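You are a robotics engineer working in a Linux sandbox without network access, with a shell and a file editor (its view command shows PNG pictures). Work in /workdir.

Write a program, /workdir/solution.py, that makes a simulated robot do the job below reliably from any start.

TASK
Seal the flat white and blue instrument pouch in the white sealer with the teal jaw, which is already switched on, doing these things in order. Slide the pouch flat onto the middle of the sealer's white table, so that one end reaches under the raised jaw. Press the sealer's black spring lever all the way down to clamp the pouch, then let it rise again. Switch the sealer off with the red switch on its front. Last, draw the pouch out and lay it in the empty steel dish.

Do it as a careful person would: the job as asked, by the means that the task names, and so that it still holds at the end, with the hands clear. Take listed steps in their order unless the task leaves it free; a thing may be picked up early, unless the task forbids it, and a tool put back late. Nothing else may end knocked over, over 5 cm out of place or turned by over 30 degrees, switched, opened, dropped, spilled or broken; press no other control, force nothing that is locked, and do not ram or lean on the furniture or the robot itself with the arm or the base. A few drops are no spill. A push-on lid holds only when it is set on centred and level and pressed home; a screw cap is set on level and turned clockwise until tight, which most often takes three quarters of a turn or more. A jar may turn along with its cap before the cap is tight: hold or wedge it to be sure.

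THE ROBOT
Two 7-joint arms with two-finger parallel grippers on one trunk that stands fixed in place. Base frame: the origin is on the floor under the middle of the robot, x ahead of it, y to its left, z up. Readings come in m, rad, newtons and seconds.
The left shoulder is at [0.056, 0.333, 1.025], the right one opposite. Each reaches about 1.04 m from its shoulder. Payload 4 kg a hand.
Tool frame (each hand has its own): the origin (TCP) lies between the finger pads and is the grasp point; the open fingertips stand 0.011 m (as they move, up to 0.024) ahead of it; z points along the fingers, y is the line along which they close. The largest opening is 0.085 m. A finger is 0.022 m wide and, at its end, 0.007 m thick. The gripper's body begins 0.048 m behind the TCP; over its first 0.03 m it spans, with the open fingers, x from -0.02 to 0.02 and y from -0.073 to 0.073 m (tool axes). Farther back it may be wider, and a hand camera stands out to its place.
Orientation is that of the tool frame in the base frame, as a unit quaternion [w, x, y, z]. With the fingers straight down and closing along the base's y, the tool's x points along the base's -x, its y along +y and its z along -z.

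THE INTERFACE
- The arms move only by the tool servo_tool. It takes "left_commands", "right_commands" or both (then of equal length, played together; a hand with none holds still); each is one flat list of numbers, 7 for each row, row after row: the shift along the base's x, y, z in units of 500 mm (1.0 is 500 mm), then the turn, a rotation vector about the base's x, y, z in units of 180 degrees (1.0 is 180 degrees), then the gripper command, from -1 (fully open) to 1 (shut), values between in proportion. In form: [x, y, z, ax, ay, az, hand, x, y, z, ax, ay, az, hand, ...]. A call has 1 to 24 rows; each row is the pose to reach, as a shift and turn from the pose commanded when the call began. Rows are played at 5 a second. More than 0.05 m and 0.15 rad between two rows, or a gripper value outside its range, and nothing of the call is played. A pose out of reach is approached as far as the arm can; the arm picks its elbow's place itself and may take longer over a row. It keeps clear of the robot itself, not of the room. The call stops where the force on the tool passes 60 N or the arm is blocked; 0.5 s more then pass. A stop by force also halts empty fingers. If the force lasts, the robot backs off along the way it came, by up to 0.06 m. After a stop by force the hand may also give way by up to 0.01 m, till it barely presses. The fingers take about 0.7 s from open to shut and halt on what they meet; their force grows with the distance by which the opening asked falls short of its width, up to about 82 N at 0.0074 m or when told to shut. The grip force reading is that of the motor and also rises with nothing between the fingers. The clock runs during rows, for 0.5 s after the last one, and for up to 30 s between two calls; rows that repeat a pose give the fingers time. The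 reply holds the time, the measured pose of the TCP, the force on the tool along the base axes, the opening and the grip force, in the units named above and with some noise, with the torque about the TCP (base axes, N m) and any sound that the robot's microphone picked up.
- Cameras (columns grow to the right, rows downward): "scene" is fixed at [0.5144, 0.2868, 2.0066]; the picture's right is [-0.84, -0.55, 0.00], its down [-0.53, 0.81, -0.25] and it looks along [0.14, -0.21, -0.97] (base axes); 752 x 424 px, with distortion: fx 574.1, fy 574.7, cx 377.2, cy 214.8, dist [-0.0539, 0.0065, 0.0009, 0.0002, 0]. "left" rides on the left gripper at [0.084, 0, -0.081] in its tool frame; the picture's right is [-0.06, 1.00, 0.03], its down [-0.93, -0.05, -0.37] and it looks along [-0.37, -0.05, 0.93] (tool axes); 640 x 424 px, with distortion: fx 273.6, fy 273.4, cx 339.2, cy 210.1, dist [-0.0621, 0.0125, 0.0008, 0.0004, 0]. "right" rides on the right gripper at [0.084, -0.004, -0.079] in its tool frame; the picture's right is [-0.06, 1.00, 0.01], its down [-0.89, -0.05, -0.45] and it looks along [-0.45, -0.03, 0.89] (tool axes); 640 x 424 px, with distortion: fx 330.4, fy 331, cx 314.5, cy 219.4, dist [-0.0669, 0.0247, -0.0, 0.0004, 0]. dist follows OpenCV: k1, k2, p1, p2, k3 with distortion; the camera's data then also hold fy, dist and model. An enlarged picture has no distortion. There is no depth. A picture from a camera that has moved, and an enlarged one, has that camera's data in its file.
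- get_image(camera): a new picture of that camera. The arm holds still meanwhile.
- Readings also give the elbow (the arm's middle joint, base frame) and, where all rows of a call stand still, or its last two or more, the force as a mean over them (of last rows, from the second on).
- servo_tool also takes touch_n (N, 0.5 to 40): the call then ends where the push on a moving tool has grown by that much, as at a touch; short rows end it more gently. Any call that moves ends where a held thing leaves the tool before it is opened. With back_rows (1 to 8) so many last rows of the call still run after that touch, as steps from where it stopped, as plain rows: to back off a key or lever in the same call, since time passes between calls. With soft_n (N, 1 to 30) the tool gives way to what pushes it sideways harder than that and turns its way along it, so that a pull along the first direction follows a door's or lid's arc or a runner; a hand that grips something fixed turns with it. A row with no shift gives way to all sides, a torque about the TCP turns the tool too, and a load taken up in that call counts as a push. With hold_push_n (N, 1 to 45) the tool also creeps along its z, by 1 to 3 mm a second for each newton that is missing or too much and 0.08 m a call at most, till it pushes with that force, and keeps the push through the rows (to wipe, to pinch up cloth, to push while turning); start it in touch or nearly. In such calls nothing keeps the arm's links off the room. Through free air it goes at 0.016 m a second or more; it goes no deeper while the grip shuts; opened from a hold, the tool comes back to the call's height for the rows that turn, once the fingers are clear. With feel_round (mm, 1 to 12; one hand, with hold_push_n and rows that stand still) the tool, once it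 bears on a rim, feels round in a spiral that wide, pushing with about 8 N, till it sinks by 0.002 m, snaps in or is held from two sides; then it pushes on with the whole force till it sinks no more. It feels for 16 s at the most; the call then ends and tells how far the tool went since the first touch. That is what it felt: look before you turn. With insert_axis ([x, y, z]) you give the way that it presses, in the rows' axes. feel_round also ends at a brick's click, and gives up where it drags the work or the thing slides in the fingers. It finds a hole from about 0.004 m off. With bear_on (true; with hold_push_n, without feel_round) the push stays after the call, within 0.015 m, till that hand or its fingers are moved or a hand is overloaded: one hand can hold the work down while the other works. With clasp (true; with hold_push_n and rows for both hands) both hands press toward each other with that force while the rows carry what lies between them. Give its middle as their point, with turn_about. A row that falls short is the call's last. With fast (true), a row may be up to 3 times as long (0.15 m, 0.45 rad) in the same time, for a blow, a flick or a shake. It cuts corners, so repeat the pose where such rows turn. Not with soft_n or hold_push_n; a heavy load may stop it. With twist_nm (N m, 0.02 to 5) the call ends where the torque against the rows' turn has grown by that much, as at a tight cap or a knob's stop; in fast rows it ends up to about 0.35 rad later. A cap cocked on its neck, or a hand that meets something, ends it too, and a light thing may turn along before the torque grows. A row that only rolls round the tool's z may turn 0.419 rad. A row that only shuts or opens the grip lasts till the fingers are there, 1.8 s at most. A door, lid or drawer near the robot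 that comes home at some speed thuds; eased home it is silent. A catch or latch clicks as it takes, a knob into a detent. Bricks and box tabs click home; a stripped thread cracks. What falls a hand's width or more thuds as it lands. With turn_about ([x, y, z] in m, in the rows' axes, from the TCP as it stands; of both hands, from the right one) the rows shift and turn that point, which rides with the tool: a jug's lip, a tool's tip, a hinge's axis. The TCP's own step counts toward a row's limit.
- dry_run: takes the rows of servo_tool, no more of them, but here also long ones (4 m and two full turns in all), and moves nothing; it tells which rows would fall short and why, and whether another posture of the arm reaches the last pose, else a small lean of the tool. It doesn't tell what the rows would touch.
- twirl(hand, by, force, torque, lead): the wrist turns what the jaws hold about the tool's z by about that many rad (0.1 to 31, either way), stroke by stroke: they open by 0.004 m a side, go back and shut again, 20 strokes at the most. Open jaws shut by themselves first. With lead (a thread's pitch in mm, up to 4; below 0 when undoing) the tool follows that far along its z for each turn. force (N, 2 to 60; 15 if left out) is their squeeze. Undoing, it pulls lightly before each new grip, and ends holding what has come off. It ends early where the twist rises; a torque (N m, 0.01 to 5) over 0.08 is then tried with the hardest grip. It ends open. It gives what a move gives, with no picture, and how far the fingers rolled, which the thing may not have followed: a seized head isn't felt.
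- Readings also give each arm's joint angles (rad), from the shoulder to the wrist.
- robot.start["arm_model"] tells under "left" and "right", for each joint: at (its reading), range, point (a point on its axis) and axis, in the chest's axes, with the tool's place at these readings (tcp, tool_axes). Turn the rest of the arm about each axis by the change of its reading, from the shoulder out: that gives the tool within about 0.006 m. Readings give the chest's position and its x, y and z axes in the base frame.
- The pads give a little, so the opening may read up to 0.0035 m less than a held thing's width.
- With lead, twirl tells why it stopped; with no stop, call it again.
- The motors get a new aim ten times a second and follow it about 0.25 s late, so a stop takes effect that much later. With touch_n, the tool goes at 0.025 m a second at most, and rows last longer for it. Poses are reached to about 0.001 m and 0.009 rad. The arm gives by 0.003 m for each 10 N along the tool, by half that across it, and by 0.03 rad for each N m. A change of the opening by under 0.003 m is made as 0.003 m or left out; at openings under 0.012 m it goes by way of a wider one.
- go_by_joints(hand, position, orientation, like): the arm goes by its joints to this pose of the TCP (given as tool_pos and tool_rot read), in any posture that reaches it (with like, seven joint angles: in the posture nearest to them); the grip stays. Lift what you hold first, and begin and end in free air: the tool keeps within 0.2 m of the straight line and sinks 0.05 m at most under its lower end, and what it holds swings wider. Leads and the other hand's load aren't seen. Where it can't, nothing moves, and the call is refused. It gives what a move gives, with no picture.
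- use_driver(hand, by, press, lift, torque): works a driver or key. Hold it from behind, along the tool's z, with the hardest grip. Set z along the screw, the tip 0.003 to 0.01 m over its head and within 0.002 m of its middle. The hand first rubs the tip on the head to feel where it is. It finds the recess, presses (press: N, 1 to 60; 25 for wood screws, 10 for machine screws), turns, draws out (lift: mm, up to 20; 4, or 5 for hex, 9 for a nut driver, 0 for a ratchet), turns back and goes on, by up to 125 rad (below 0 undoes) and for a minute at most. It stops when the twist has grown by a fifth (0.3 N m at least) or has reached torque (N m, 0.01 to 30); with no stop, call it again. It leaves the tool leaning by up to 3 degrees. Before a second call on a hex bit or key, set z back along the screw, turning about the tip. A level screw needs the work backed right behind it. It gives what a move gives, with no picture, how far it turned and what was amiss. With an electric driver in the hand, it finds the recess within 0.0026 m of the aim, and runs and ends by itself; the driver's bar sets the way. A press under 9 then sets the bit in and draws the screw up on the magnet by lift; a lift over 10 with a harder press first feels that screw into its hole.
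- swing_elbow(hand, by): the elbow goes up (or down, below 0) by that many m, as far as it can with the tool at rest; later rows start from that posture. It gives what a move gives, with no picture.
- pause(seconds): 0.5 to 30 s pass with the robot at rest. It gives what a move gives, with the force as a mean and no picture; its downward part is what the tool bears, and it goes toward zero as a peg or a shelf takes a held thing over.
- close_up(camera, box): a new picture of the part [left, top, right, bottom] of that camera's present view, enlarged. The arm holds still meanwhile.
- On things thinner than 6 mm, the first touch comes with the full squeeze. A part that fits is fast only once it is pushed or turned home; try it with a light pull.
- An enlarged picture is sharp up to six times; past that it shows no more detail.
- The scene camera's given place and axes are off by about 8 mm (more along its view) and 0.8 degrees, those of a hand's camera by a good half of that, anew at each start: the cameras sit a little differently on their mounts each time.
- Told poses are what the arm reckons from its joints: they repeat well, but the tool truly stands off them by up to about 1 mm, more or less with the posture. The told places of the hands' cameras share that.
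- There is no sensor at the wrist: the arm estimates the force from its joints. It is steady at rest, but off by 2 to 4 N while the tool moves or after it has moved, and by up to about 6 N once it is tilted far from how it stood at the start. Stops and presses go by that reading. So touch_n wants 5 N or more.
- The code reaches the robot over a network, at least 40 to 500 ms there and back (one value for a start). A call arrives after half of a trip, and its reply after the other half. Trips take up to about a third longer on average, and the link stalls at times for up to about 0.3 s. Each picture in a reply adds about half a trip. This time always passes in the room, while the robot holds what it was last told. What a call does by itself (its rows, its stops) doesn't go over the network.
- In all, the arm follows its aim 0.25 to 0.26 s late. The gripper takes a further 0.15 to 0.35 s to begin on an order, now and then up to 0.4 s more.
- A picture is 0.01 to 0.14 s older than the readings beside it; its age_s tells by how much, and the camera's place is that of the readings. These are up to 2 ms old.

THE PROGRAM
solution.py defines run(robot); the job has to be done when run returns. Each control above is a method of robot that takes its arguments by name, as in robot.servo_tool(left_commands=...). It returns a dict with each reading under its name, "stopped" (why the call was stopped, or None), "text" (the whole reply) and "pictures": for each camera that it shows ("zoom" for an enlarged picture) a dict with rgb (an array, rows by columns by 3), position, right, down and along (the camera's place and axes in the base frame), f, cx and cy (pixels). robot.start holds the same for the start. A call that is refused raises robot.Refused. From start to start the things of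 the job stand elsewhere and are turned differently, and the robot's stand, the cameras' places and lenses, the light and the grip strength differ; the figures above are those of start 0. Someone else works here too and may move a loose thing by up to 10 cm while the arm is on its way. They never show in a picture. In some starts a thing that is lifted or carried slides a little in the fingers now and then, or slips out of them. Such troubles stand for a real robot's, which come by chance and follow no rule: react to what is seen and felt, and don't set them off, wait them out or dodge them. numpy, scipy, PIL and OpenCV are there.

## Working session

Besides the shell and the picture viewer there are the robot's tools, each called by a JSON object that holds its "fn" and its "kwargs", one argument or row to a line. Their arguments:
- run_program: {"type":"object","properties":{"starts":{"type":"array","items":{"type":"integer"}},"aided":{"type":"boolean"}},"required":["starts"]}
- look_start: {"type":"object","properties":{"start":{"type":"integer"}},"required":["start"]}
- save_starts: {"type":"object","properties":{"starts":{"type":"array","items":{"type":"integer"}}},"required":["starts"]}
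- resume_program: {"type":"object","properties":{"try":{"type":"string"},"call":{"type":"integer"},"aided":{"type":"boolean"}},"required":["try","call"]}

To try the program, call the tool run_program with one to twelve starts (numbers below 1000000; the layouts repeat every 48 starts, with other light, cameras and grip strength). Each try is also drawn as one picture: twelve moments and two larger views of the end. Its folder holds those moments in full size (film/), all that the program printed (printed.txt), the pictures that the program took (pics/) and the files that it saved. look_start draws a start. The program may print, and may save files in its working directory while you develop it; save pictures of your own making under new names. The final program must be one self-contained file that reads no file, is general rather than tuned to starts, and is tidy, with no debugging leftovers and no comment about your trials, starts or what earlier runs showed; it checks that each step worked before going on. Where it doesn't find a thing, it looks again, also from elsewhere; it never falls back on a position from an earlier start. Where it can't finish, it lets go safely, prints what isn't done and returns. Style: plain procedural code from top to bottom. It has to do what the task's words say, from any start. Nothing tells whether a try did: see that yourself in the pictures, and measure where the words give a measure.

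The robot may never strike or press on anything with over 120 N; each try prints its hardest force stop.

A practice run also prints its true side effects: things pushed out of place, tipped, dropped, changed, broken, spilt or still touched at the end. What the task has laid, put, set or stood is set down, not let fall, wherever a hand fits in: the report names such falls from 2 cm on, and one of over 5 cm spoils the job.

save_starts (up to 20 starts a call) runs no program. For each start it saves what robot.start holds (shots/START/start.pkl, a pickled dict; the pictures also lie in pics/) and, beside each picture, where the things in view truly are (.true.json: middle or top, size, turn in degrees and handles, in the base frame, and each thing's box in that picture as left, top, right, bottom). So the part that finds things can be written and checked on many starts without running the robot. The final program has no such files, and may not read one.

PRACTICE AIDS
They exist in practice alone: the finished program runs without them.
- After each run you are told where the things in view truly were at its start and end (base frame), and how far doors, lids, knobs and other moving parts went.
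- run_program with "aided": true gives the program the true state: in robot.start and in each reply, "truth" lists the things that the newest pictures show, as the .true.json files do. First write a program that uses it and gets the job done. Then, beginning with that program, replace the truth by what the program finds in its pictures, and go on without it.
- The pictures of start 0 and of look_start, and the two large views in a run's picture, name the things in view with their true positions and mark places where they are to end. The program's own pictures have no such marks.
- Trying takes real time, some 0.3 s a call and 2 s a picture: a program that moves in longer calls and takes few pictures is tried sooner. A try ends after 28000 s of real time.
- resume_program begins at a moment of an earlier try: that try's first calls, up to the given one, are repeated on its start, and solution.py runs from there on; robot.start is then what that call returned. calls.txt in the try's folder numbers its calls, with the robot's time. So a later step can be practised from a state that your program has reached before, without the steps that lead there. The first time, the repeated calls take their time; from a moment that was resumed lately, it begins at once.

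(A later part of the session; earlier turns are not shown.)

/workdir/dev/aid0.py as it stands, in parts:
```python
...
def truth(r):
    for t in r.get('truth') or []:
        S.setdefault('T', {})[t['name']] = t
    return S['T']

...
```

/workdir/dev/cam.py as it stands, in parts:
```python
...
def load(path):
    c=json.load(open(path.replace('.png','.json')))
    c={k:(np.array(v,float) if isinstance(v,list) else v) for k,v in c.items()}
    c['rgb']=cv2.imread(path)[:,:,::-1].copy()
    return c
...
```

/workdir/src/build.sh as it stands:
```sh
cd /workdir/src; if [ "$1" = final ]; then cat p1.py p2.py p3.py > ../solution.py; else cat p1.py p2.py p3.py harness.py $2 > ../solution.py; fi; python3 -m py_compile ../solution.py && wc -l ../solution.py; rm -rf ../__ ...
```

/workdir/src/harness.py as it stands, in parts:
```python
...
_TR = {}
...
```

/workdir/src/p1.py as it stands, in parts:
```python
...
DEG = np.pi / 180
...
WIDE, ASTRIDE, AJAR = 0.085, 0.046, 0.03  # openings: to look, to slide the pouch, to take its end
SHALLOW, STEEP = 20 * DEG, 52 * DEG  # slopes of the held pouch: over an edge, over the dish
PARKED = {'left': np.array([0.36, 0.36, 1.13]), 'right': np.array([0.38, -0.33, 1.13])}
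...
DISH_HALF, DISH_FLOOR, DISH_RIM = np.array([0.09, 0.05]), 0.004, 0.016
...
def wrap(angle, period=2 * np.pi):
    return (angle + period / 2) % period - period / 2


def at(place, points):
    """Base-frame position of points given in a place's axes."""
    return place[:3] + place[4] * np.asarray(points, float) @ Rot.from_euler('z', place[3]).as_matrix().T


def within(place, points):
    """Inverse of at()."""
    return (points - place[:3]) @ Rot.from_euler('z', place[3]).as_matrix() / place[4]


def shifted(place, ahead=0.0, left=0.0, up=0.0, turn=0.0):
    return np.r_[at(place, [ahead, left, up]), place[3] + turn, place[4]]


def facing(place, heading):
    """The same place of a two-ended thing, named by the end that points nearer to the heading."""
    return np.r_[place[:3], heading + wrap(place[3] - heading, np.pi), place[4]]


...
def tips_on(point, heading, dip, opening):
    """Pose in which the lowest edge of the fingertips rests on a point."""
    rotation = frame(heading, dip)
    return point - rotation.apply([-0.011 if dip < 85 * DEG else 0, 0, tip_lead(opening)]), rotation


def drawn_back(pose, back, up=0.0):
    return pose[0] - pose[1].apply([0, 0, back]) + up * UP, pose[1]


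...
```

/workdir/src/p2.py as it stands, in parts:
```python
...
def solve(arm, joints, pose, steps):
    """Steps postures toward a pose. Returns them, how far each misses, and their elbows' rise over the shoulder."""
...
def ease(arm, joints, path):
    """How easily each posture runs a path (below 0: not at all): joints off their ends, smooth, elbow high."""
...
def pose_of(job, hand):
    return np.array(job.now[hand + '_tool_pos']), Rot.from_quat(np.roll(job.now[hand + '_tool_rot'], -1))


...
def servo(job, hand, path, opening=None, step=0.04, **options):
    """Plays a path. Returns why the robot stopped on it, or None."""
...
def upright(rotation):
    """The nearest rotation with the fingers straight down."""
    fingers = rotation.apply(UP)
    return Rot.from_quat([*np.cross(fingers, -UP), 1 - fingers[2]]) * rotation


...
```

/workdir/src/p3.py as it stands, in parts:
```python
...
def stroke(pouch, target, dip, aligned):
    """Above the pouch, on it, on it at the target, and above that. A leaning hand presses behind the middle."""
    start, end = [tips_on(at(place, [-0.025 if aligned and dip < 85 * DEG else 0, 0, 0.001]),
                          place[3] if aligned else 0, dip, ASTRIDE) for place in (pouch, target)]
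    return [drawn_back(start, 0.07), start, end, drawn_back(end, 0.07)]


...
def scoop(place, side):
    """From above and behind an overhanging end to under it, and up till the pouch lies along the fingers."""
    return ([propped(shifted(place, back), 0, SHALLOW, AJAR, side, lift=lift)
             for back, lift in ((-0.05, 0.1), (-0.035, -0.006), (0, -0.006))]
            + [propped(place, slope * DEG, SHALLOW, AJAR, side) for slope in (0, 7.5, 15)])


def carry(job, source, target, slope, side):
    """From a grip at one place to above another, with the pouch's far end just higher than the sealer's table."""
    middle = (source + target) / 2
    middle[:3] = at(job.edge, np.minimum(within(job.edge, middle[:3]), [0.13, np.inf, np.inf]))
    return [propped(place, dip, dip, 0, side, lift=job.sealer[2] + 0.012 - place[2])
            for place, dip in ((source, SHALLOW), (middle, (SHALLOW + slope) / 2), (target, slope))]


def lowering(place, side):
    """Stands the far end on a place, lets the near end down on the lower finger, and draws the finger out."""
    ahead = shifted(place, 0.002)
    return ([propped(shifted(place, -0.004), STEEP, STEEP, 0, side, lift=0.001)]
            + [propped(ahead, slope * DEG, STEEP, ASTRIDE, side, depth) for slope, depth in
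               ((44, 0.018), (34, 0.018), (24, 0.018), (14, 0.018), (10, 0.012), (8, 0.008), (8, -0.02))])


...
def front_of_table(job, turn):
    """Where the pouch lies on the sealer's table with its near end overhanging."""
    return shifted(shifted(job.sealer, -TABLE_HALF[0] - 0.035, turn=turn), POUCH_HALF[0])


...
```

```bash
cd /workdir; cat src/x1.py; cat dev/lg.sh; cat dev/strokes.py; cat dev/rl.py; cat dev/mont.py; ls runs/011_start31; ls runs/011_start31/pics | head -40; cat runs/012_start1/printed.txt
```

```text
def mkjob(robot):
    return SimpleNamespace(robot=robot, now=robot.pause(seconds=0.5), opening=dict.fromkeys(PARKED, WIDE), push=5,
                          mounts=dict.fromkeys(['left', 'right', 'scene'], np.zeros(6)), pouch=None, holder=None)
def tp(z):
    t = _TR['instrument pouch']; return facing(np.array(t['centre'][:2] + [z, (t['yaw'] + 90) * DEG, 1]), 0)
def _run(robot):
    job = mkjob(robot); h = 'left'; z = _TR['instrument pouch']['foot_top_z'][0]
    for name, w, s, d, mode in [('V34', .034, 0, .04, 5), ('V26', .026, 0, -.04, 5), ('V34hi', .034, 0, .04, 10), ('top', 0, 0, -.04, 5), ('taper', .02, .072, -.05, -0.002), ('taper', .02, -.072, .05, -0.002),
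                                ('taper30', .03, .062, -.05, -0.002), ('taper30p', .03, -.062, .05, 4), ('edge', .046, .101, -.05, 3), ('edge', .046, -.101, .05, -0.0002)]:
        P = tp(z)
        a = tips_on(at(P, [s, 0, 0]), P[3], 90 * DEG, w); b = tips_on(at(P, [s + d, 0, 0]), P[3], 90 * DEG, w)
        servo(job, h, [drawn_back(a, 0.02)] * 3, w)
        if mode > 0:
            servo(job, h, [drawn_back(a, 0, -0.01)], step=0.0025, touch_n=6); here = pose_of(job, h)
            servo(job, h, [here, here, drawn_back(b, 0, here[0][2] - a[0][2])], step=0.008, hold_push_n=mode, insert_axis=[0, 0, -1])
        else:
            servo(job, h, [drawn_back(a, -mode)] * 2, step=0.008)
            servo(job, h, [drawn_back(a, -mode), drawn_back(b, -mode)], step=0.008)
        F = job.now['left_ft_force']; hz = pose_of(job, h)[0][2] - a[0][2]; tl = _TR['instrument pouch']['tilt']
        servo(job, h, [drawn_back(b, 0.025)])
        Q = tp(z)
        print(name, d, 'tip z %.1f' % (hz * 1000), F, 'tilt', tl, 'moved', (within(P, Q[:3])[:2] * 1000).round(), round((Q[3] - P[3]) / DEG))
# usage: lg.sh run from to
awk -v a=$2 -v b=$3 '/^[0-9]/{n=$1} n>=a && n<=b' /workdir/runs/$1/log.txt | sed -E 's/ q \[[^]]*\]//; s/^([0-9]+) [a-z_\/]*\/([a-z_]+) /\1 \2 /; s/tilt 0.0 0.0 //; s/, / /g; s/stopped in row ([0-9]+) of ([0-9]+)/stop \1:\2/; s/ ser / /' | tr -s ' ' | cut -c1-${4:-150}
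import sys,re,numpy as np
for r in sys.argv[1:]:
    L=open(f'/workdir/runs/{r}/log.txt').read().split('\n'); print('==',r)
    for i,l in enumerate(L):
        if 'slide/look' in l: print(l.split()[0],'look',re.search(r'P (\[.*?\] \S+ \d+)',l).group(1))
        if 'slide/drag ser' in l and ('touch' in L[i-1] or 'touch' in L[i-2]) and 'drag ser' not in L[i-1]:
            print('      ->',re.search(r'\[.*?\] F \[.*?\] o \S+ \S+',l).group(0), L[i+1].split('] ',1)[1] if 'TRUE' in L[i+1] else '')
import json,glob,cam,numpy as np
exec(open('/workdir/src/p1.py').read()); exec(open('/workdir/src/p2.py').read())
from mont import mont
def pics(d):
    d='/workdir/runs/'+d
    L=[json.loads(l) for l in open(d+'/pics.jsonl')]
    F=[f for f in sorted(glob.glob(d+'/pics/*.png')) if '/000_' not in f]
    for l,f in zip(L,F): l['file']=f
    return L
def pic(l): return cam.load(l['file'])
def lpose(l,h): return np.array(l['now'][h+'_tool_pos']),Rot.from_quat(np.roll(l['now'][h+'_tool_rot'],-1))
import cv2,sys,numpy as np
def mont(files,out,cols=3,scale=1):
    ims=[cv2.imread(f) if isinstance(f,str) else f for f in files]
    h=max(i.shape[0] for i in ims);w=max(i.shape[1] for i in ims)
    rows=(len(ims)+cols-1)//cols
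    M=np.zeros((rows*h,cols*w,3),np.uint8)
    for k,i in enumerate(ims):
        i=i.copy()
        if isinstance(files[k],str): cv2.putText(i,files[k][-34:],(5,15),0,0.5,(0,0,255),1)
        M[k//cols*h:k//cols*h+i.shape[0],k%cols*w:k%cols*w+i.shape[1]]=i
    if scale!=1: M=cv2.resize(M,None,fx=scale,fy=scale,interpolation=cv2.INTER_AREA if scale<1 else cv2.INTER_CUBIC)
    cv2.imwrite(out,M)
if __name__=='__main__':
    mont(sys.argv[4:],sys.argv[1],int(sys.argv[2]),float(sys.argv[3]))
calls.txt
film
film.png
log.txt
pics
pics.jsonl
printed.txt
solution.py
000_left.json
000_left.png
000_right.json
000_right.png
000_scene.json
000_scene.png
004_scene.json
004_scene.png
005_zoom.json
005_zoom.png
006_scene.json
006_scene.png
011_right.json
011_right.png
014_right.json
014_right.png
021_left.json
021_left.png
031_scene.json
031_scene.png
032_zoom.json
032_zoom.png
033_scene.json
033_scene.png
034_zoom.json
034_zoom.png
040_right.json
040_right.png
054_left.json
054_left.png
062_left.json
062_left.png
066_left.json
066_left.png
074_left.json
074_left.png
098_left.json
098_left.png
106_left.json
106_left.png
V34 0.04 tip z 1.2 [-3.5, -1.4, 5.3] tilt 0 moved [33. -2.] 0
V26 -0.04 tip z 5.3 [4.1, -2.0, 5.5] tilt 0 moved [-21.  -1.] 0
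V34hi 0.04 tip z 0.4 [-5.8, -0.1, 9.5] tilt 1 moved [31. -2.] 0
top -0.04 tip z 6.6 [1.5, -2.5, 4.4] tilt 0 moved [0. 0.] 0
taper -0.05 tip z 3.9 [2.0, -2.0, 3.7] tilt 1 moved [-36.   1.] 1
taper 0.05 tip z 4.1 [-3.1, -0.9, 4.1] tilt 1 moved [35. -1.] 0
taper30 -0.05 tip z 3.9 [0.2, -1.2, 2.3] tilt 0 moved [-23.   0.] 0
taper30p 0.05 tip z 1.3 [-4.7, -0.3, 3.0] tilt 1 moved [39. -2.] -1
edge -0.05 tip z 10.9 [-0.9, -1.2, 0.2] tilt 0 moved [0. 0.] 0
edge 0.05 tip z 0.7 [-0.1, -0.4, 2.2] tilt 0 moved [0. 0.] 0
```

View /workdir/start0/pics/000_scene.png

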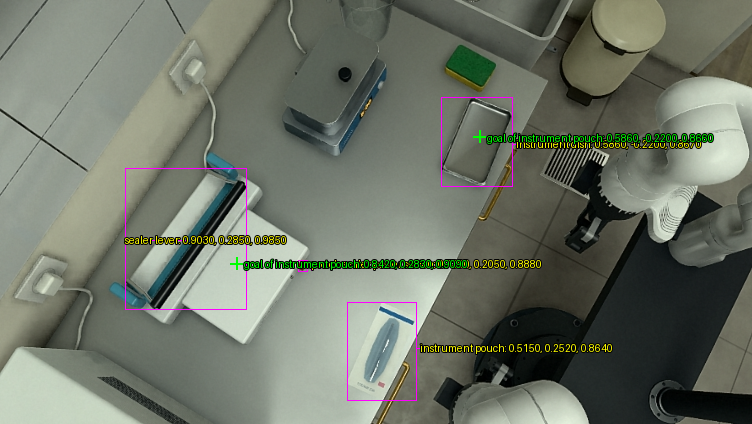

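```bash
cd /workdir; head -5 runs/012_start1/calls.txt; wc -l runs/012_start1/calls.txt runs/012_start1/log.txt; head -3 runs/012_start1/log.txt | cut -c1-200; grep -n -i resum runs/012_start1/calls.txt; tail -1 runs/012_start1/calls.txt; grep -E '^[0-9]+' runs/012_start1/log.txt | tail -1 | cut -c1-60; python3 dev/strokes.py 011_start31; cat shots/1/pics/*scene*.true.json | tr -d ' \n' | cut -c1-1800
```

```text
1 4.2 s servo_tool
2 8.7 s servo_tool
3 8.7 s get_image
4 9.4 s close_up
5 9.7 s get_image
  95 runs/012_start1/calls.txt
  71 runs/012_start1/log.txt
 166 total
1 mkjob pau r 78.6 [0.3807, -0.3301, 1.1301] F [-1.9, 1.5, 0.0] o 0.0853 0.1 q [-0.1, 0.0, -0.1, 1.6, 0.0, 1.6, -0.0]  
      TRUE [0.597, 0.061, 0.866] 177.0 0 [0.861, 0.87] intool [ 209. -395.  265.]
2  ser l 80.5 [0.5972, 0.0604, 0.9036] F [0.0, -0.3, 0.5] o 0.0339 0.0 q [0.0, 1.1, -1.2, 1.1, -2.2, -1.5, 2.2]  
95 144.7 s servo_tool
41  ser l 144.7 [0.6053, 0.054, 0.9076] F [0.6, -1.5, 0.3] o
== 011_start31
33 look [0.577, -0.056, 0.859] 52.0 0
      -> [0.5692, 0.0, 0.8766] F [0.5, -2.4, 5.9] o 0.0465 0.8 26.0 0 [0.854, 0.863] intool [ 1.  0. 18.]
44 look [0.567, 0.001, 0.859] 26.0 0
      -> [0.5655, 0.0579, 0.8766] F [1.3, -0.9, 5.3] o 0.0465 1.0 0.0 0 [0.854, 0.863] intool [-0.  1. 18.]
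51 look [0.565, 0.059, 0.859] 0.0 0
54 look [0.565, 0.059, 0.859] 0.0 0
      -> [0.501, 0.0588, 0.8764] F [1.7, 1.4, 5.1] o 0.0465 0.6 -1.0 0 [0.854, 0.863] intool [-1.  0. 17.]
61 look [0.501, 0.06, 0.859] -1.0 0
79 look [0.758, 0.282, 0.909] 19.0 0
      -> [0.7829, 0.2333, 0.9286] F [-1.5, 2.7, 5.1] o 0.0465 0.7 -9.0 0 [0.904, 0.913] intool [11. -2. 35.]
86 look [0.811, 0.229, 0.909] -9.0 0
      -> [0.7827, 0.2321, 0.9285] F [-0.6, 3.0, 5.4] o 0.0465 0.3 -10.0 0 [0.904, 0.913] intool [12.  0. 35.]
93 look [0.81, 0.228, 0.909] -10.0 0
      -> [0.783, 0.2324, 0.9285] F [-0.4, 0.8, 4.7] o 0.0465 0.3 -10.0 0 [0.904, 0.913] intool [11. -0. 35.]
100 look [0.813, 0.227, 0.909] -10.0 0
{"time_s":0.0,"things":[{"name":"instrumentpouch","centre":[0.619,0.289,0.866],"size":[0.075,0.17,0.009],"yaw":104.0,"tilt":0,"foot_top_z":[0.861,0.87],"box":[373,140,461,188]},{"name":"sealertable","top":[0.84,0.122,0.911],"size":[0.2,0.2],"yaw":-92.0},{"name":"sealerlever","centre":[0.901,0.12,0.987],"handles":[[0.875,0.121,1.031]],"moves":"turns","axis":[-0.04,-1.0,0.0],"pivot":[0.98,0.117,0.941],"now":-0.0,"shut_open":[0.0,28.0],"box":[493,213,599,387]},{"name":"pouchsealerpowerswitch","centre":[0.728,0.051,0.89],"handles":[[0.724,0.052,0.891]],"moves":"turns","axis":[0.04,1.0,0.0],"pivot":[0.73,0.051,0.889],"now":12.0,"shut_open":[-12.0,12.0],"box":[417,288,426,297]},{"name":"instrumentdish","centre":[0.534,-0.153,0.869],"size":[0.18,0.1,0.016],"yaw":-72.0,"tilt":0,"foot_top_z":[0.861,0.877],"box":[249,299,315,403]},{"name":"autoclavestartbutton","centre":[0.636,0.481,1.031],"handles":[[0.633,0.481,1.031]],"moves":"slides","axis":[1.0,-0.03,0.0],"now":-0.0,"shut_open":[0.0,0.003],"box":[474,41,480,51]},{"name":"autoclavepowerswitch","centre":[0.637,0.531,1.031],"handles":[[0.633,0.531,1.03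]],"moves":"turns","axis":[0.03,1.0,0.0],"pivot":[0.638,0.531,1.031],"now":-12.0,"shut_open":[-12.0,12.0],"box":[485,16,492,28]},{"name":"autoclaveventvalve","centre":[0.63,0.506,0.946],"handles":[[0.627,0.506,0.946]],"moves":"turns","axis":[1.0,-0.03,0.0],"pivot":[0.639,0.506,0.946],"now":0.0,"shut_open":[0.0,90.0],"box":[462,47,476,65]}]}
```

View /workdir/runs/011_start31/film.png

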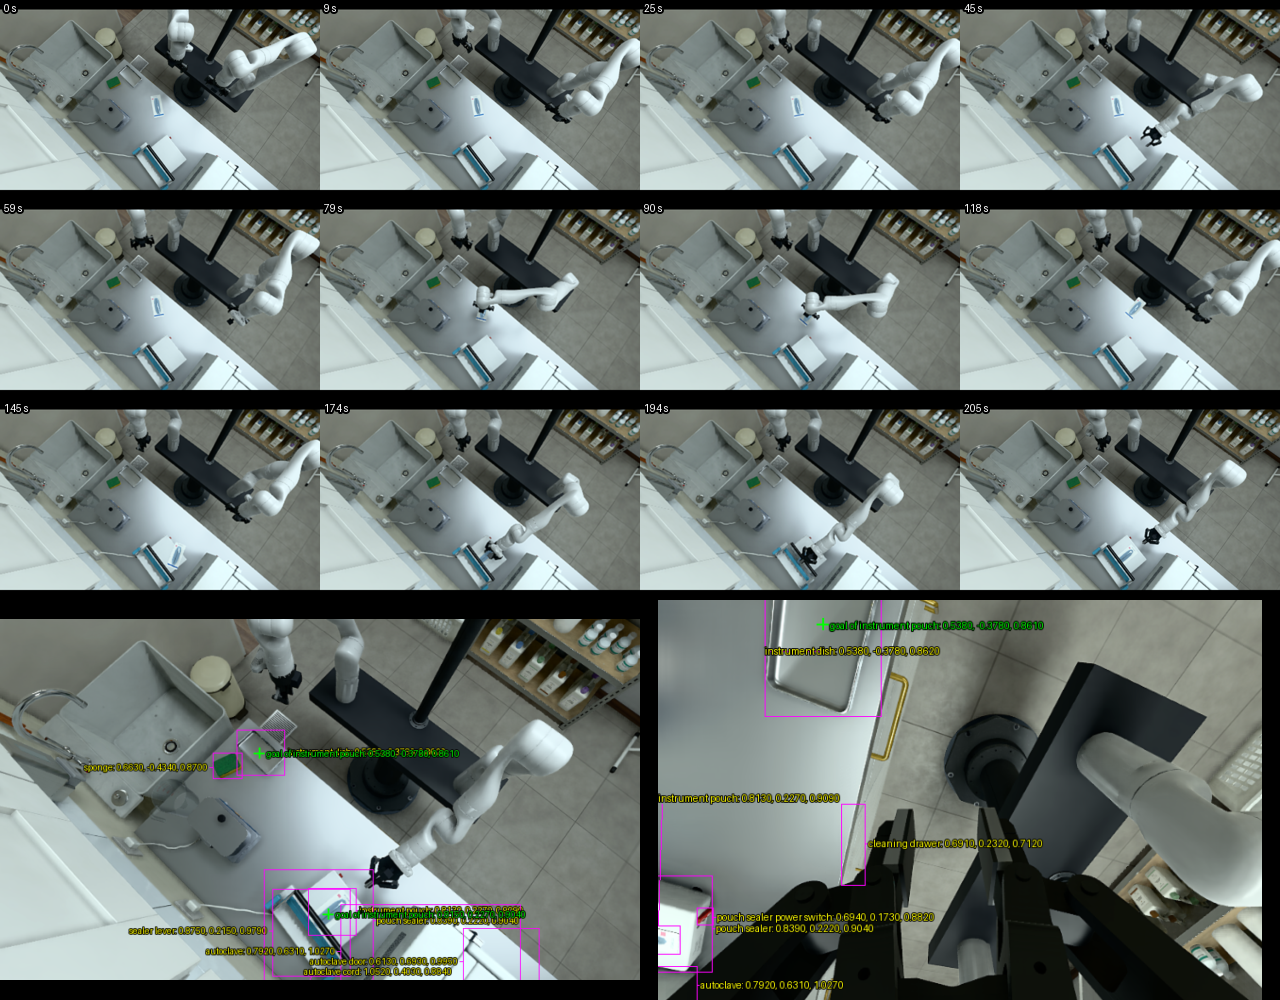

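```bash
cd /workdir; cat > src/x1.py <<'EOF'

def mkjob(robot):
    return SimpleNamespace(robot=robot, now=robot.pause(seconds=0.5), opening=dict.fromkeys(PARKED, WIDE), push=5,
                          mounts=dict.fromkeys(['left', 'right', 'scene'], np.zeros(6)), pouch=None, holder=None)
def tp(z):
    t = _TR['instrument pouch']; return facing(np.array(t['centre'][:2] + [z, (t['yaw'] + 90) * DEG, 1]), 0)
def _run(robot):
    job = mkjob(robot); h = 'left'; z = _TR['instrument pouch']['foot_top_z'][0]
    for dip, w, s, (dx, dy, dt), mode in [(90, .034, 0, (0, 0, 30), 5), (90, .034, 0, (0, 0, -30), 5), (90, .037, 0, (0, 0, 30), 5), (90, .031, 0, (0, 0, -30), 5),
            (90, .034, 0, (-.03, .03, 30), 5), (90, .034, 0, (.03, -.03, -30), 5), (90, .034, 0, (0, 0, 30), -.0025), (90, .034, 0, (0, 0, -30), -.0025),
            (50, .034, -.025, (-.04, 0, 0), 5), (50, .034, -.025, (.04, 0, 0), 5), (50, .034, -.025, (0, 0, 20), 5), (50, .034, -.025, (0, 0, -20), 5),
            (35, .034, 0, (-.04, 0, 0), 5), (35, .034, 0, (.04, 0, 0), 5), (35, .034, 0, (0, 0, 20), 5), (35, .034, 0, (0, 0, -20), 5),
            (30, .03, .03, (-.04, 0, 0), 5), (30, .03, -.04, (.04, 0, 0), 5), (30, .03, -.04, (0, 0, 20), 5), (30, .036, -.04, (0, 0, -20), -.0025)]:
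        P = tp(z); T = shifted(P, dx, dy, turn=dt * DEG)
        a = tips_on(at(P, [s, 0, 0]), P[3], dip * DEG, w); b = tips_on(at(T, [s, 0, 0]), T[3], dip * DEG, w)
        servo(job, h, [drawn_back(a, 0, 0.02)] * 3, w)
        if mode > 0:
            servo(job, h, [drawn_back(a, 0, -0.01)], step=0.0025, touch_n=6); here = pose_of(job, h)
            servo(job, h, [here, here, drawn_back(b, 0, here[0][2] - a[0][2])], step=0.008, hold_push_n=mode, insert_axis=[0, 0, -1])
        else:
            servo(job, h, [drawn_back(a, 0, -mode)] * 2, step=0.008)
            servo(job, h, [drawn_back(a, 0, -mode), drawn_back(b, 0, -mode)], step=0.008)
        F = job.now['left_ft_force']; hz = pose_of(job, h)[0][2] - a[0][2]; tl = _TR['instrument pouch']['tilt']; er = (pose_of(job, h)[0] - b[0])[:2]
        servo(job, h, [drawn_back(pose_of(job, h), 0, 0.025)])
        Q = tp(z)
        print(dip, w, s, (dx, dy, dt), mode, 'tip z %.1f' % (hz * 1000), (er * 1000).round(), F, 'tilt', tl, 'moved', (within(P, Q[:3])[:2] * 1000).round(), round((Q[3] - P[3]) / DEG))
EOF
sh src/build.sh dev x1.py
```

```text
907 ../solution.py
```

{"fn": "resume_program", "kwargs": {
  "try": "011_start1",
  "call": 54,
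  "aided": true
}}

```text
start 1: the program ran to its end; ended at 228 s after 81 calls; force stops 0; side effects: sealer bar was not taken as far as it goes; picture: runs/013_start1/film.png
truly, at the start (base frame, m): instrument pouch middle [0.619, 0.289, 0.866], turned 104.0 degrees; sealer table top [0.84, 0.122, 0.911], turned -92.0 degrees; sealer lever middle [0.901, 0.12, 0.987], turned to -0.0 degrees (shut 0.0, open 28.0); pouch sealer power switch middle [0.728, 0.051, 0.89], turned to 12.0 degrees (shut -12.0, open 12.0); instrument dish middle [0.534, -0.153, 0.869], turned -72.0 degrees; autoclave start button middle [0.636, 0.481, 1.031], slid to -0.0 (shut 0.0, open 0.003); autoclave power switch middle [0.637, 0.531, 1.031], turned to -12.0 degrees (shut -12.0, open 12.0); autoclave vent valve middle [0.63, 0.506, 0.946], turned to 0.0 degrees (shut 0.0, open 90.0)
truly, at the end (base frame, m): instrument pouch middle [0.587, 0.056, 0.866], turned 100.0 degrees; sealer table top [0.84, 0.122, 0.911], turned -92.0 degrees; sealer lever middle [0.901, 0.12, 0.987], turned to -0.0 degrees (shut 0.0, open 28.0); pouch sealer power switch middle [0.728, 0.051, 0.89], turned to 12.0 degrees (shut -12.0, open 12.0); instrument dish middle [0.534, -0.153, 0.869], turned -72.0 degrees; cleaning drawer middle [0.726, 0.243, 0.719], slid to 0.0 (shut 0.0, open 0.45); pouch sealer middle [0.865, 0.121, 0.911], turned -92.0 degrees; glove drawer middle [0.712, -0.257, 0.719], slid to 0.0 (shut 0.0, open 0.45); ultrasonic bath middle [0.872, -0.241, 0.927], turned -92.0 degrees
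truly, parts that move: sealer lever turns from 0 (shut) to 28 (open) degrees: -0 at the start, -0 to -0 on the way, -0 at the end; pouch sealer power switch turns from -12 (shut) to 12 (open) degrees: 12 at the start, 12 to 12 on the way, 12 at the end; autoclave start button slides from 0 (shut) to 3 (open) mm: -0 at the start, -0 to -0 on the way, -0 at the end; autoclave power switch turns from -12 (shut) to 12 (open) degrees: -12 at the start, -12 to -12 on the way, -12 at the end; autoclave vent valve turns from 0 (shut) to 90 (open) degrees: 0 at the start, 0 to 0 on the way, 0 at the end; ultrasonic bath lid turns from 0 (shut) to 100 (open) degrees: -0 at the start, -0 to -0 on the way, -0 at the end; glove drawer slides from 0 (shut) to 450 (open) mm: 0 at the start, 0 to 0 on the way, 0 at the end; cleaning drawer slides from 0 (shut) to 450 (open) mm: 0 at the start, 0 to 0 on the way, 0 at the end
90 0.034 0 (0, 0, 30) 5 tip z 4.8 [-0. -2.] [-1.3, -1.7, 7.7] tilt 0 moved [-3. -4.] 7
90 0.034 0 (0, 0, -30) 5 tip z 4.7 [ 1. -0.] [1.2, -1.1, 6.7] tilt 0 moved [0. 0.] -3
90 0.037 0 (0, 0, 30) 5 tip z 3.4 [-0. -2.] [2.3, -2.2, 5.6] tilt 0 moved [-1. -2.] 7
90 0.031 0 (0, 0, -30) 5 tip z 6.0 [0. 0.] [-0.7, -3.2, 5.6] tilt 0 moved [0. 0.] 0
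90 0.034 0 (-0.03, 0.03, 30) 5 tip z 3.1 [ 1. -1.] [2.1, -4.0, 4.8] tilt 1 moved [-26.  32.] 20
90 0.034 0 (0.03, -0.03, -30) 5 tip z 3.7 [-3.  0.] [-4.6, 0.3, 5.5] tilt 0 moved [ 25. -28.] -18
90 0.034 0 (0, 0, 30) -0.0025 tip z 5.2 [-0. -0.] [-0.7, -1.1, 5.8] tilt 0 moved [-1. -1.] 2
90 0.034 0 (0, 0, -30) -0.0025 tip z 5.0 [ 1. -1.] [-0.3, -1.5, 7.5] tilt 0 moved [ 1. -1.] -2
50 0.034 -0.025 (-0.04, 0, 0) 5 tip z 0.4 [3. 1.] [4.2, -3.6, 5.5] tilt 0 moved [-27.  -0.] 0
50 0.034 -0.025 (0.04, 0, 0) 5 tip z 1.0 [-2. -3.] [-5.9, -5.9, 3.8] tilt 0 moved [34. -2.] 0
50 0.034 -0.025 (0, 0, 20) 5 tip z 0.9 [1. 4.] [-2.2, 1.5, 5.0] tilt 1 moved [-3. -7.] 2
50 0.034 -0.025 (0, 0, -20) 5 tip z 1.4 [ 1. -2.] [0.5, -9.2, 5.1] tilt 1 moved [-1.  7.] -3
35 0.034 0 (-0.04, 0, 0) 5 tip z 1.7 [3. 0.] [3.7, -6.2, 5.2] tilt 0 moved [-36.  -0.] 0
35 0.034 0 (0.04, 0, 0) 5 tip z 0.8 [-4. -2.] [-6.5, -6.2, 5.0] tilt 1 moved [30. -3.] 0
35 0.034 0 (0, 0, 20) 5 tip z 1.4 [2. 2.] [0.9, -4.1, 4.6] tilt 1 moved [-2.  0.] 0
35 0.034 0 (0, 0, -20) 5 tip z 2.3 [ 0. -0.] [-2.6, -7.4, 5.6] tilt 0 moved [-1. -1.] 0
30 0.03 0.03 (-0.04, 0, 0) 5 tip z 3.6 [3. 1.] [3.1, -4.8, 5.8] tilt 0 moved [-35.   1.] -1
30 0.03 -0.04 (0.04, 0, 0) 5 tip z 1.5 [-3. -3.] [-7.1, -7.4, 4.6] tilt 2 moved [33. -3.] 1
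30 0.03 -0.04 (0, 0, 20) 5 tip z 2.3 [2. 2.] [0.6, -4.0, 5.7] tilt 2 moved [ -1. -10.] 3
30 0.036 -0.04 (0, 0, -20) -0.0025 tip z 4.1 [ 1. -1.] [-1.1, -9.1, 1.8] tilt 0 moved [-2.  8.] -2
```

```bash
cd /workdir; python3 dev/strokes.py 011_start0 011_start1 011_start6 | awk '/^==/{n=0} {n++} n<=12' | cut -c1-120; cat dev/lay.py | head -40; cat dev/cam.py | head -30
```

```text
== 011_start0
31 look [0.515, 0.252, 0.864] -80.0 0
      -> [0.5982, 0.235, 0.8819] F [-2.8, 2.1, 6.5] o 0.0467 2.4 -79.0 2 [0.858, 0.869] intool [-1.  5. 19.]
38 look [0.594, 0.235, 0.864] -79.0 0
      -> [0.5949, 0.1545, 0.8821] F [-0.7, 3.8, 5.0] o 0.0464 0.8 -57.0 1 [0.859, 0.869] intool [-19.  -7.  18.]
45 look [0.583, 0.171, 0.864] -57.0 0
48 look [0.583, 0.171, 0.864] -57.0 0
      -> [0.5861, 0.1215, 0.8821] F [-0.5, 3.8, 5.0] o 0.0464 1.1 -45.0 1 [0.859, 0.869] intool [-13.  -5.  18.]
55 look [0.577, 0.131, 0.864] -45.0 0
58 look [0.577, 0.131, 0.864] -45.0 0
      -> [0.5881, 0.0689, 0.8822] F [0.3, 2.4, 4.7] o 0.0467 1.4 -18.0 1 [0.859, 0.869] intool [-12.  -6.  18.]
65 look [0.576, 0.073, 0.864] -17.0 0
== 011_start1
37 look [0.619, 0.289, 0.866] 194.0 0
      -> [0.607, 0.1752, 0.8832] F [0.3, 2.6, 6.3] o 0.0473 1.8 189.0 2 [0.86, 0.871] intool [ 2. -4. 18.]
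44 look [0.607, 0.18, 0.866] 189.0 0
      -> [0.5978, 0.0592, 0.8829] F [-0.3, 4.7, 6.6] o 0.0481 3.5 176.0 2 [0.86, 0.871] intool [-1. -6. 18.]
51 look [0.597, 0.061, 0.866] 177.0 0
54 look [0.597, 0.061, 0.866] 177.0 0
      -> [0.5337, 0.0587, 0.8834] F [3.2, -2.4, 4.5] o 0.0467 0.6 177.0 0 [0.861, 0.871] intool [63. -5. 18.]
61 look [0.597, 0.061, 0.866] 177.0 0
64 look [0.597, 0.061, 0.866] 177.0 0
      -> [0.5331, 0.0581, 0.8835] F [3.3, -1.5, 5.3] o 0.0464 0.4 177.0 0 [0.861, 0.871] intool [63. -5. 17.]
71 look [0.596, 0.061, 0.866] 177.0 0
== 011_start6
31 look [0.579, 0.127, 0.861] 59.0 0
      -> [0.6061, 0.103, 0.8784] F [-1.8, 1.1, 5.0] o 0.0464 2.4 52.0 1 [0.856, 0.866] intool [-1.  5. 17.]
38 look [0.604, 0.106, 0.861] 52.0 0
      -> [0.606, 0.0892, 0.879] F [1.4, 1.6, 5.3] o 0.0472 2.9 31.0 0 [0.856, 0.865] intool [-6.  1. 18.]
45 look [0.611, 0.092, 0.861] 30.0 0
48 look [0.611, 0.092, 0.861] 30.0 0
      -> [0.6064, 0.0891, 0.8786] F [2.1, -1.5, 4.4] o 0.0468 1.6 27.0 0 [0.856, 0.865] intool [-6.  1. 18.]
55 look [0.611, 0.092, 0.861] 26.0 0
58 look [0.611, 0.092, 0.861] 26.0 0
      -> [0.6059, 0.0897, 0.8787] F [1.9, -0.2, 2.7] o 0.0468 1.7 
65 look [0.61, 0.092, 0.861] 26.0 0
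from vision import *
import cam,pickle
from mont import mont
ims=[]
for s in range(36):
    st=pickle.load(open(f'/workdir/shots/{s}/start.pkl','rb')); pic=st['pictures']['scene']
    im=cam.ortho(pic,np.array([0,0,0.86]),np.array([0,-1.,0]),np.array([-1.,0,0]),(-0.65,0.6),(-1.1,-0.35),0.004)[:,:,::-1].copy()
    cv2.putText(im,str(s)+' '+str(pic['position'].round(2).tolist()),(5,180),0,0.5,(0,255,255),1)
    ims.append(im)
mont(ims,'/workdir/view/a.png',6)
import cv2, json, numpy as np, glob
def load(path):
    c=json.load(open(path.replace('.png','.json')))
    c={k:(np.array(v,float) if isinstance(v,list) else v) for k,v in c.items()}
    c['rgb']=cv2.imread(path)[:,:,::-1].copy()
    return c
def project(c,P):
    P=np.asarray(P,float); d=P-c['position']
    z=d@c['along']; x=d@c['right']/z; y=d@c['down']/z
    k1,k2,p1,p2,k3=c.get('dist',np.zeros(5)); r=x*x+y*y; s=1+k1*r+k2*r*r+k3*r**3
    return np.stack([c['cx']+c['f']*(x*s+2*p1*x*y+p2*(r+2*x*x)), c['cy']+c.get('fy',c['f'])*(y*s+p1*(r+2*y*y)+2*p2*x*y)],-1)
def ortho(c,o,u,v,a,b,res):
    A,B=np.meshgrid(np.arange(a[0],a[1],res),np.arange(b[0],b[1],res))
    px=project(c,o+A[...,None]*u+B[...,None]*v).astype(np.float32)
    return cv2.remap(c['rgb'],px[...,0],px[...,1],cv2.INTER_CUBIC)
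def grid(im,a,b,res,step=0.01):
    im=im[:,:,::-1].copy()
    for k in range(int(np.ceil(a[0]/step)),int(a[1]/step)+1):
        x=int(round((k*step-a[0])/res)); im[::6,min(x,im.shape[1]-1)]=(0,0,255) if k%5==0 else (0,160,0)
        if k%2==0: cv2.putText(im,str(int(round(k*step*1000))),(x-8,12),0,0.35,(0,0,255),1)
    for k in range(int(np.ceil(b[0]/step)),int(b[1]/step)+1):
        y=int(round((k*step-b[0])/res)); im[min(y,im.shape[0]-1),::6]=(0,0,255) if k%5==0 else (0,160,0)
        if k%2==0: cv2.putText(im,str(int(round(k*step*1000))),(0,y+4),0,0.35,(0,0,255),1)
    return im
def truth(s):
    T={}
    for f in glob.glob(f'/workdir/shots/{s}/pics/*.true.json'):
        for t in json.load(open(f))['things']: T[t['name']]=t
    return T
```

```bash
cd /workdir/dev; nproc; cat > m8.py <<'EOF'
import pickle,cam,sys
from multiprocessing import Pool
for p in ('p1','p2','p3'): exec(open(f'/workdir/src/{p}.py').read())
def best(arm,path):
    seeds = np.random.default_rng(0).uniform(*arm['range'].T, (150, 7)) * [0.5, 0.5, 0.5, 1, 1, 1, 1]
    joints = wrap(solve(arm, seeds, path[0], 30)[0])
    return max(-0.99,ease(arm, joints, path).max())
def setup(s):
    st=pickle.load(open(f'/workdir/shots/{s}/start.pkl','rb')); T=cam.truth(s)
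    arms = {hand: {key: np.array(value, float) for key, value in dict(st['arm_model'][hand], chest=st['chest position']).items()} for hand in PARKED}
    t=T['sealer table']; S=np.array(t['top']+[(t['yaw']+90)*DEG,1]); d=T['instrument dish']
    D=np.array(d['centre'][:2]+[S[2]-.05,d['yaw']*DEG,1])
    return SimpleNamespace(arms=arms,sealer=S,dish=facing(D,-25*DEG),edge=np.array([S[0]-.36,.05,S[2]-.05,0,1]))
def one(s):
    job=setup(s); S=job.sealer; P=front_of_table(job,0)
    out='%2d S %.2f %.2f %3.0f D %.2f %.2f %4.0f |'%(s,S[0],S[1],S[3]/DEG,job.dish[0],job.dish[1],job.dish[3]/DEG)
    for hand in ('right','left'):
        for side in (1,-1):
            path=scoop(P,side); out+=' %s%+d pick %5.2f'%(hand[0],side,best(job.arms[hand],[(PARKED[hand],upright(path[0][1]))]+path))
            e=[]
            for turn in (0,np.pi,-np.pi):
                tg=shifted(job.dish,up=DISH_FLOOR,turn=turn)
                if abs(tg[3])<135*DEG and (side==1 and tg[3]<30*DEG or side==-1 and tg[3]>-30*DEG):
                    path=scoop(P,side)+carry(job,P,tg,STEEP,side)+lowering(tg,side)
                    e.append(best(job.arms[hand],[(PARKED[hand],upright(path[0][1]))]+path))
            out+=' %5.2f |'%max(e+[-.99])
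    return out
if __name__=='__main__':
    with Pool(4) as p: print('\n'.join(p.map(one,range(36))))
EOF
time OMP_NUM_THREADS=1 python3 m8.py
```

```text
2
 0 S 0.84 0.28   2 D 0.59 -0.22  -80 | r+1 pick  0.13  0.07 | r-1 pick  0.18  0.06 | l+1 pick  0.20  0.18 | l-1 pick  0.25 -0.99 |
 1 S 0.84 0.12  -2 D 0.53 -0.15  -72 | r+1 pick  0.28  0.11 | r-1 pick  0.41  0.12 | l+1 pick  0.35  0.30 | l-1 pick  0.37 -0.99 |
 2 S 0.85 0.21   0 D 0.58 -0.05  -97 | r+1 pick  0.25 -0.99 | r-1 pick  0.36  0.30 | l+1 pick  0.30  0.22 | l-1 pick  0.29 -0.99 |
 3 S 0.86 0.23   3 D 0.58 -0.21    8 | r+1 pick  0.25  0.15 | r-1 pick  0.36  0.15 | l+1 pick  0.36  0.30 | l-1 pick  0.32  0.31 |
 4 S 0.86 0.17  -2 D 0.62 -0.21 -104 | r+1 pick  0.25 -0.99 | r-1 pick  0.37  0.16 | l+1 pick  0.36 -0.99 | l-1 pick  0.30 -0.99 |
 5 S 0.82 0.14  14 D 0.57 -0.11   18 | r+1 pick  0.38  0.21 | r-1 pick  0.43  0.20 | l+1 pick  0.40  0.40 | l-1 pick  0.32  0.28 |
 6 S 0.86 0.27   6 D 0.61 -0.14  -62 | r+1 pick  0.21  0.14 | r-1 pick  0.28  0.05 | l+1 pick  0.31  0.23 | l-1 pick  0.26 -0.99 |
 7 S 0.85 0.15   0 D 0.56 -0.09   47 | r+1 pick  0.28 -0.99 | r-1 pick  0.40  0.26 | l+1 pick  0.38 -0.99 | l-1 pick  0.39  0.00 |
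 8 S 0.89 0.09  -7 D 0.65 -0.30  -32 | r+1 pick  0.26  0.26 | r-1 pick  0.39 -0.99 | l+1 pick  0.44  0.29 | l-1 pick  0.44 -0.99 |
 9 S 0.87 0.20   1 D 0.69 -0.12   56 | r+1 pick  0.26 -0.99 | r-1 pick  0.37  0.37 | l+1 pick  0.38 -0.99 | l-1 pick  0.38 -0.99 |
10 S 0.87 0.19   3 D 0.62 -0.16   39 | r+1 pick  0.27 -0.99 | r-1 pick  0.38  0.33 | l+1 pick  0.41 -0.99 | l-1 pick  0.36 -0.99 |
11 S 0.83 0.16   2 D 0.59 -0.07   13 | r+1 pick  0.29  0.29 | r-1 pick  0.42  0.32 | l+1 pick  0.27  0.27 | l-1 pick  0.35  0.30 |
12 S 0.88 0.05  -7 D 0.63 -0.27   64 | r+1 pick  0.28 -0.99 | r-1 pick  0.42  0.25 | l+1 pick  0.45 -0.99 | l-1 pick  0.42 -0.99 |
13 S 0.87 0.23   2 D 0.69 -0.15   52 | r+1 pick  0.21 -0.99 | r-1 pick  0.28  0.28 | l+1 pick  0.37 -0.99 | l-1 pick  0.36 -0.99 |
14 S 0.81 0.25   6 D 0.57 -0.20   44 | r+1 pick  0.26 -0.99 | r-1 pick  0.39  0.27 | l+1 pick  0.22 -0.99 | l-1 pick  0.22 -0.99 |
15 S 0.86 0.21   1 D 0.62 -0.16   -4 | r+1 pick  0.25  0.25 | r-1 pick  0.34  0.30 | l+1 pick  0.33  0.31 | l-1 pick  0.33  0.32 |
16 S 0.83 0.22   2 D 0.60 -0.19  -24 | r+1 pick  0.26  0.26 | r-1 pick  0.38  0.38 | l+1 pick  0.25  0.25 | l-1 pick  0.22  0.22 |
17 S 0.86 0.14  -4 D 0.70 -0.15  -77 | r+1 pick  0.26 -0.99 | r-1 pick  0.38 -0.99 | l+1 pick  0.39  0.23 | l-1 pick  0.35 -0.99 |
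18 S 0.91 0.14  -6 D 0.64 -0.15  -16 | r+1 pick  0.22  0.22 | r-1 pick  0.29  0.29 | l+1 pick  0.46  0.44 | l-1 pick  0.45  0.44 |
19 S 0.86 0.23   5 D 0.65 -0.06   -5 | r+1 pick  0.26  0.26 | r-1 pick  0.38  0.38 | l+1 pick  0.34  0.34 | l-1 pick  0.32  0.27 |
20 S 0.84 0.26   4 D 0.72 -0.06  -75 | r+1 pick  0.25 -0.99 | r-1 pick  0.34 -0.99 | l+1 pick  0.27  0.23 | l-1 pick  0.22 -0.99 |
21 S 0.90 0.06  -4 D 0.71 -0.23  -48 | r+1 pick  0.27  0.27 | r-1 pick  0.40 -0.99 | l+1 pick  0.43  0.32 | l-1 pick  0.40 -0.99 |
22 S 0.83 0.10 -18 D 0.63 -0.24  -99 | r+1 pick  0.23 -0.10 | r-1 pick  0.32  0.14 | l+1 pick  0.31 -0.99 | l-1 pick  0.31 -0.99 |
23 S 0.86 0.16  -2 D 0.65 -0.17 -112 | r+1 pick  0.27 -0.99 | r-1 pick  0.39  0.24 | l+1 pick  0.38 -0.99 | l-1 pick  0.37 -0.99 |
24 S 0.87 0.09  -5 D 0.68 -0.24    4 | r+1 pick  0.27  0.27 | r-1 pick  0.40  0.31 | l+1 pick  0.43 -0.99 | l-1 pick  0.40 -0.99 |
25 S 0.88 0.12 -15 D 0.62 -0.15  -15 | r+1 pick  0.14  0.14 | r-1 pick  0.20  0.20 | l+1 pick  0.42  0.31 | l-1 pick  0.42  0.37 |
26 S 0.84 0.21   4 D 0.66 -0.14  -71 | r+1 pick  0.27  0.05 | r-1 pick  0.39  0.05 | l+1 pick  0.28  0.28 | l-1 pick  0.31 -0.99 |
27 S 0.89 0.13  -6 D 0.65 -0.19 -100 | r+1 pick  0.24 -0.99 | r-1 pick  0.37  0.19 | l+1 pick  0.44 -0.99 | l-1 pick  0.44 -0.99 |
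28 S 0.88 0.14   1 D 0.68 -0.16  -64 | r+1 pick  0.28  0.14 | r-1 pick  0.39 -0.99 | l+1 pick  0.45  0.23 | l-1 pick  0.40 -0.99 |
29 S 0.83 0.20   5 D 0.67 -0.10  -36 | r+1 pick  0.28  0.28 | r-1 pick  0.40 -0.99 | l+1 pick  0.25  0.20 | l-1 pick  0.33 -0.99 |
30 S 0.83 0.21   1 D 0.67 -0.19  -52 | r+1 pick  0.26  0.26 | r-1 pick  0.37 -0.99 | l+1 pick  0.26  0.17 | l-1 pick  0.22 -0.99 |
31 S 0.81 0.23 -11 D 0.54 -0.38  -93 | r+1 pick  0.02  0.02 | r-1 pick  0.04  0.00 | l+1 pick  0.15 -0.99 | l-1 pick  0.15 -0.99 |
32 S 0.85 0.25   3 D 0.62 -0.16  -60 | r+1 pick  0.23  0.17 | r-1 pick  0.31 -0.02 | l+1 pick  0.31  0.22 | l-1 pick  0.28 -0.99 |
33 S 0.83 0.28   4 D 0.65 -0.10  -70 | r+1 pick  0.20  0.01 | r-1 pick  0.27  0.08 | l+1 pick  0.24  0.21 | l-1 pick  0.20 -0.99 |
34 S 0.90 0.09  -6 D 0.59 -0.04   21 | r+1 pick  0.26  0.26 | r-1 pick  0.39  0.30 | l+1 pick  0.45  0.40 | l-1 pick  0.44  0.41 |
35 S 0.86 0.19  -1 D 0.56 -0.23  -88 | r+1 pick  0.25  0.07 | r-1 pick  0.36  0.12 | l+1 pick  0.34  0.28 | l-1 pick  0.34 -0.99 |
real	0m21.585s
user	0m41.935s
sys	0m0.162s
```

```bash
cd /workdir/dev; cat > m9.py <<'EOF'
from m8 import *
def one(s):
    job=setup(s); S=job.sealer; T=cam.truth(s); t=T['instrument pouch']
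    P=facing(np.array(t['centre'][:2]+[S[2]-.05,(t['yaw']+90)*DEG,1]),0)
    a=T.get('autoclave start button'); 
    out='%2d P %.2f %5.2f %4.0f  auto %s |'%(s,P[0],P[1],P[3]/DEG,a and a['centre'][:2])
    for hand in ('right','left'):
        path=stroke(P,P,90*DEG,True)
        out+=' %5.2f'%best(job.arms[hand],[(PARKED[hand],upright(path[0][1]))]+path)
    return out
with Pool(2) as p: print('\n'.join(p.map(one,range(36))))
job=setup(0)
for y in (-.2,-.1,0,.1,.2,.3,.4):
    print(y,[round(max(best(job.arms[h],stroke(P,P,90*DEG,True)) for h in PARKED),2) for x in (.68,.70,.72,.74,.76,.78) for P in [np.array([x,y,.86,1.,1])]])
EOF
time OMP_NUM_THREADS=1 python3 m9.py | sed 's/np.float64//g'
```

```text
 0 P 0.52  0.25  -80  auto [0.57, 0.562] | -0.99  0.55
 1 P 0.62  0.29   14  auto [0.636, 0.481] | -0.99  0.50
 2 P 0.56  0.16   10  auto None | -0.22  0.52
 3 P 0.63  0.34  -83  auto [0.607, 0.563] | -0.99  0.50
 4 P 0.59 -0.02  -16  auto [0.63, 0.523] |  0.47  0.45
 5 P 0.56  0.14   -2  auto [0.553, 0.489] |  0.20  0.52
 6 P 0.58  0.13   59  auto None |  0.17  0.50
 7 P 0.55  0.20   41  auto [0.613, 0.499] | -0.99  0.53
 8 P 0.68  0.31  -67  auto [0.688, 0.459] | -0.99  0.46
 9 P 0.58  0.04   -3  auto None |  0.45  0.49
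10 P 0.65  0.36   17  auto None | -0.99  0.49
11 P 0.66  0.26  -88  auto [0.576, 0.495] | -0.99  0.48
12 P 0.67  0.29  -64  auto [0.684, 0.421] | -0.99  0.47
13 P 0.67  0.35   49  auto None | -0.99  0.46
14 P 0.50  0.30  -61  auto None | -0.99  0.56
15 P 0.65  0.19  -16  auto [0.613, 0.553] | -0.99  0.47
16 P 0.59  0.08  -70  auto [0.581, 0.553] |  0.35  0.48
17 P 0.57  0.22  -57  auto None | -0.99  0.52
18 P 0.65  0.04   17  auto None |  0.15  0.42
19 P 0.58  0.23   53  auto None | -0.99  0.52
20 P 0.53  0.26  -30  auto [0.579, 0.586] | -0.99  0.55
21 P 0.74  0.28   83  auto [0.69, 0.426] | -0.99  0.30
22 P 0.59  0.12   58  auto None | -0.80  0.50
23 P 0.63  0.18   41  auto None | -0.99  0.48
24 P 0.59  0.19   18  auto None | -0.99  0.51
25 P 0.64  0.21  -85  auto None | -0.99  0.48
26 P 0.59  0.36   49  auto None | -0.99  0.52
27 P 0.66  0.01   34  auto None |  0.18  0.30
28 P 0.57  0.13    8  auto None |  0.22  0.50
29 P 0.57  0.26  -80  auto None | -0.99  0.53
30 P 0.61  0.12   26  auto None | -0.99  0.48
31 P 0.58 -0.06   52  auto [0.597, 0.468] |  0.49  0.44
32 P 0.59  0.42   43  auto None | -0.99  0.51
33 P 0.54  0.16  -21  auto [0.572, 0.602] |  0.31  0.53
34 P 0.70  0.17  -80  auto None | -0.99  0.40
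35 P 0.60  0.04   84  auto [0.587, 0.5] |  0.43  0.46
-0.2 [(0.53), (0.45), (0.34), (0.13), -0.99, -0.99]
-0.1 [(0.41), (0.3), (-0.88), -0.99, -0.99, -0.99]
0 [(-0.79), -0.99, -0.99, -0.99, -0.99, -0.99]
0.1 [(0.41), (0.3), (-0.08), -0.99, -0.99, -0.99]
0.2 [(0.53), (0.45), (0.34), (0.13), -0.99, -0.99]
0.3 [(0.56), (0.5), (0.41), (0.29), (-0.35), -0.99]
0.4 [(0.56), (0.49), (0.39), (0.26), -0.99, -0.99]
real	0m8.055s
user	0m10.898s
sys	0m0.088s
```

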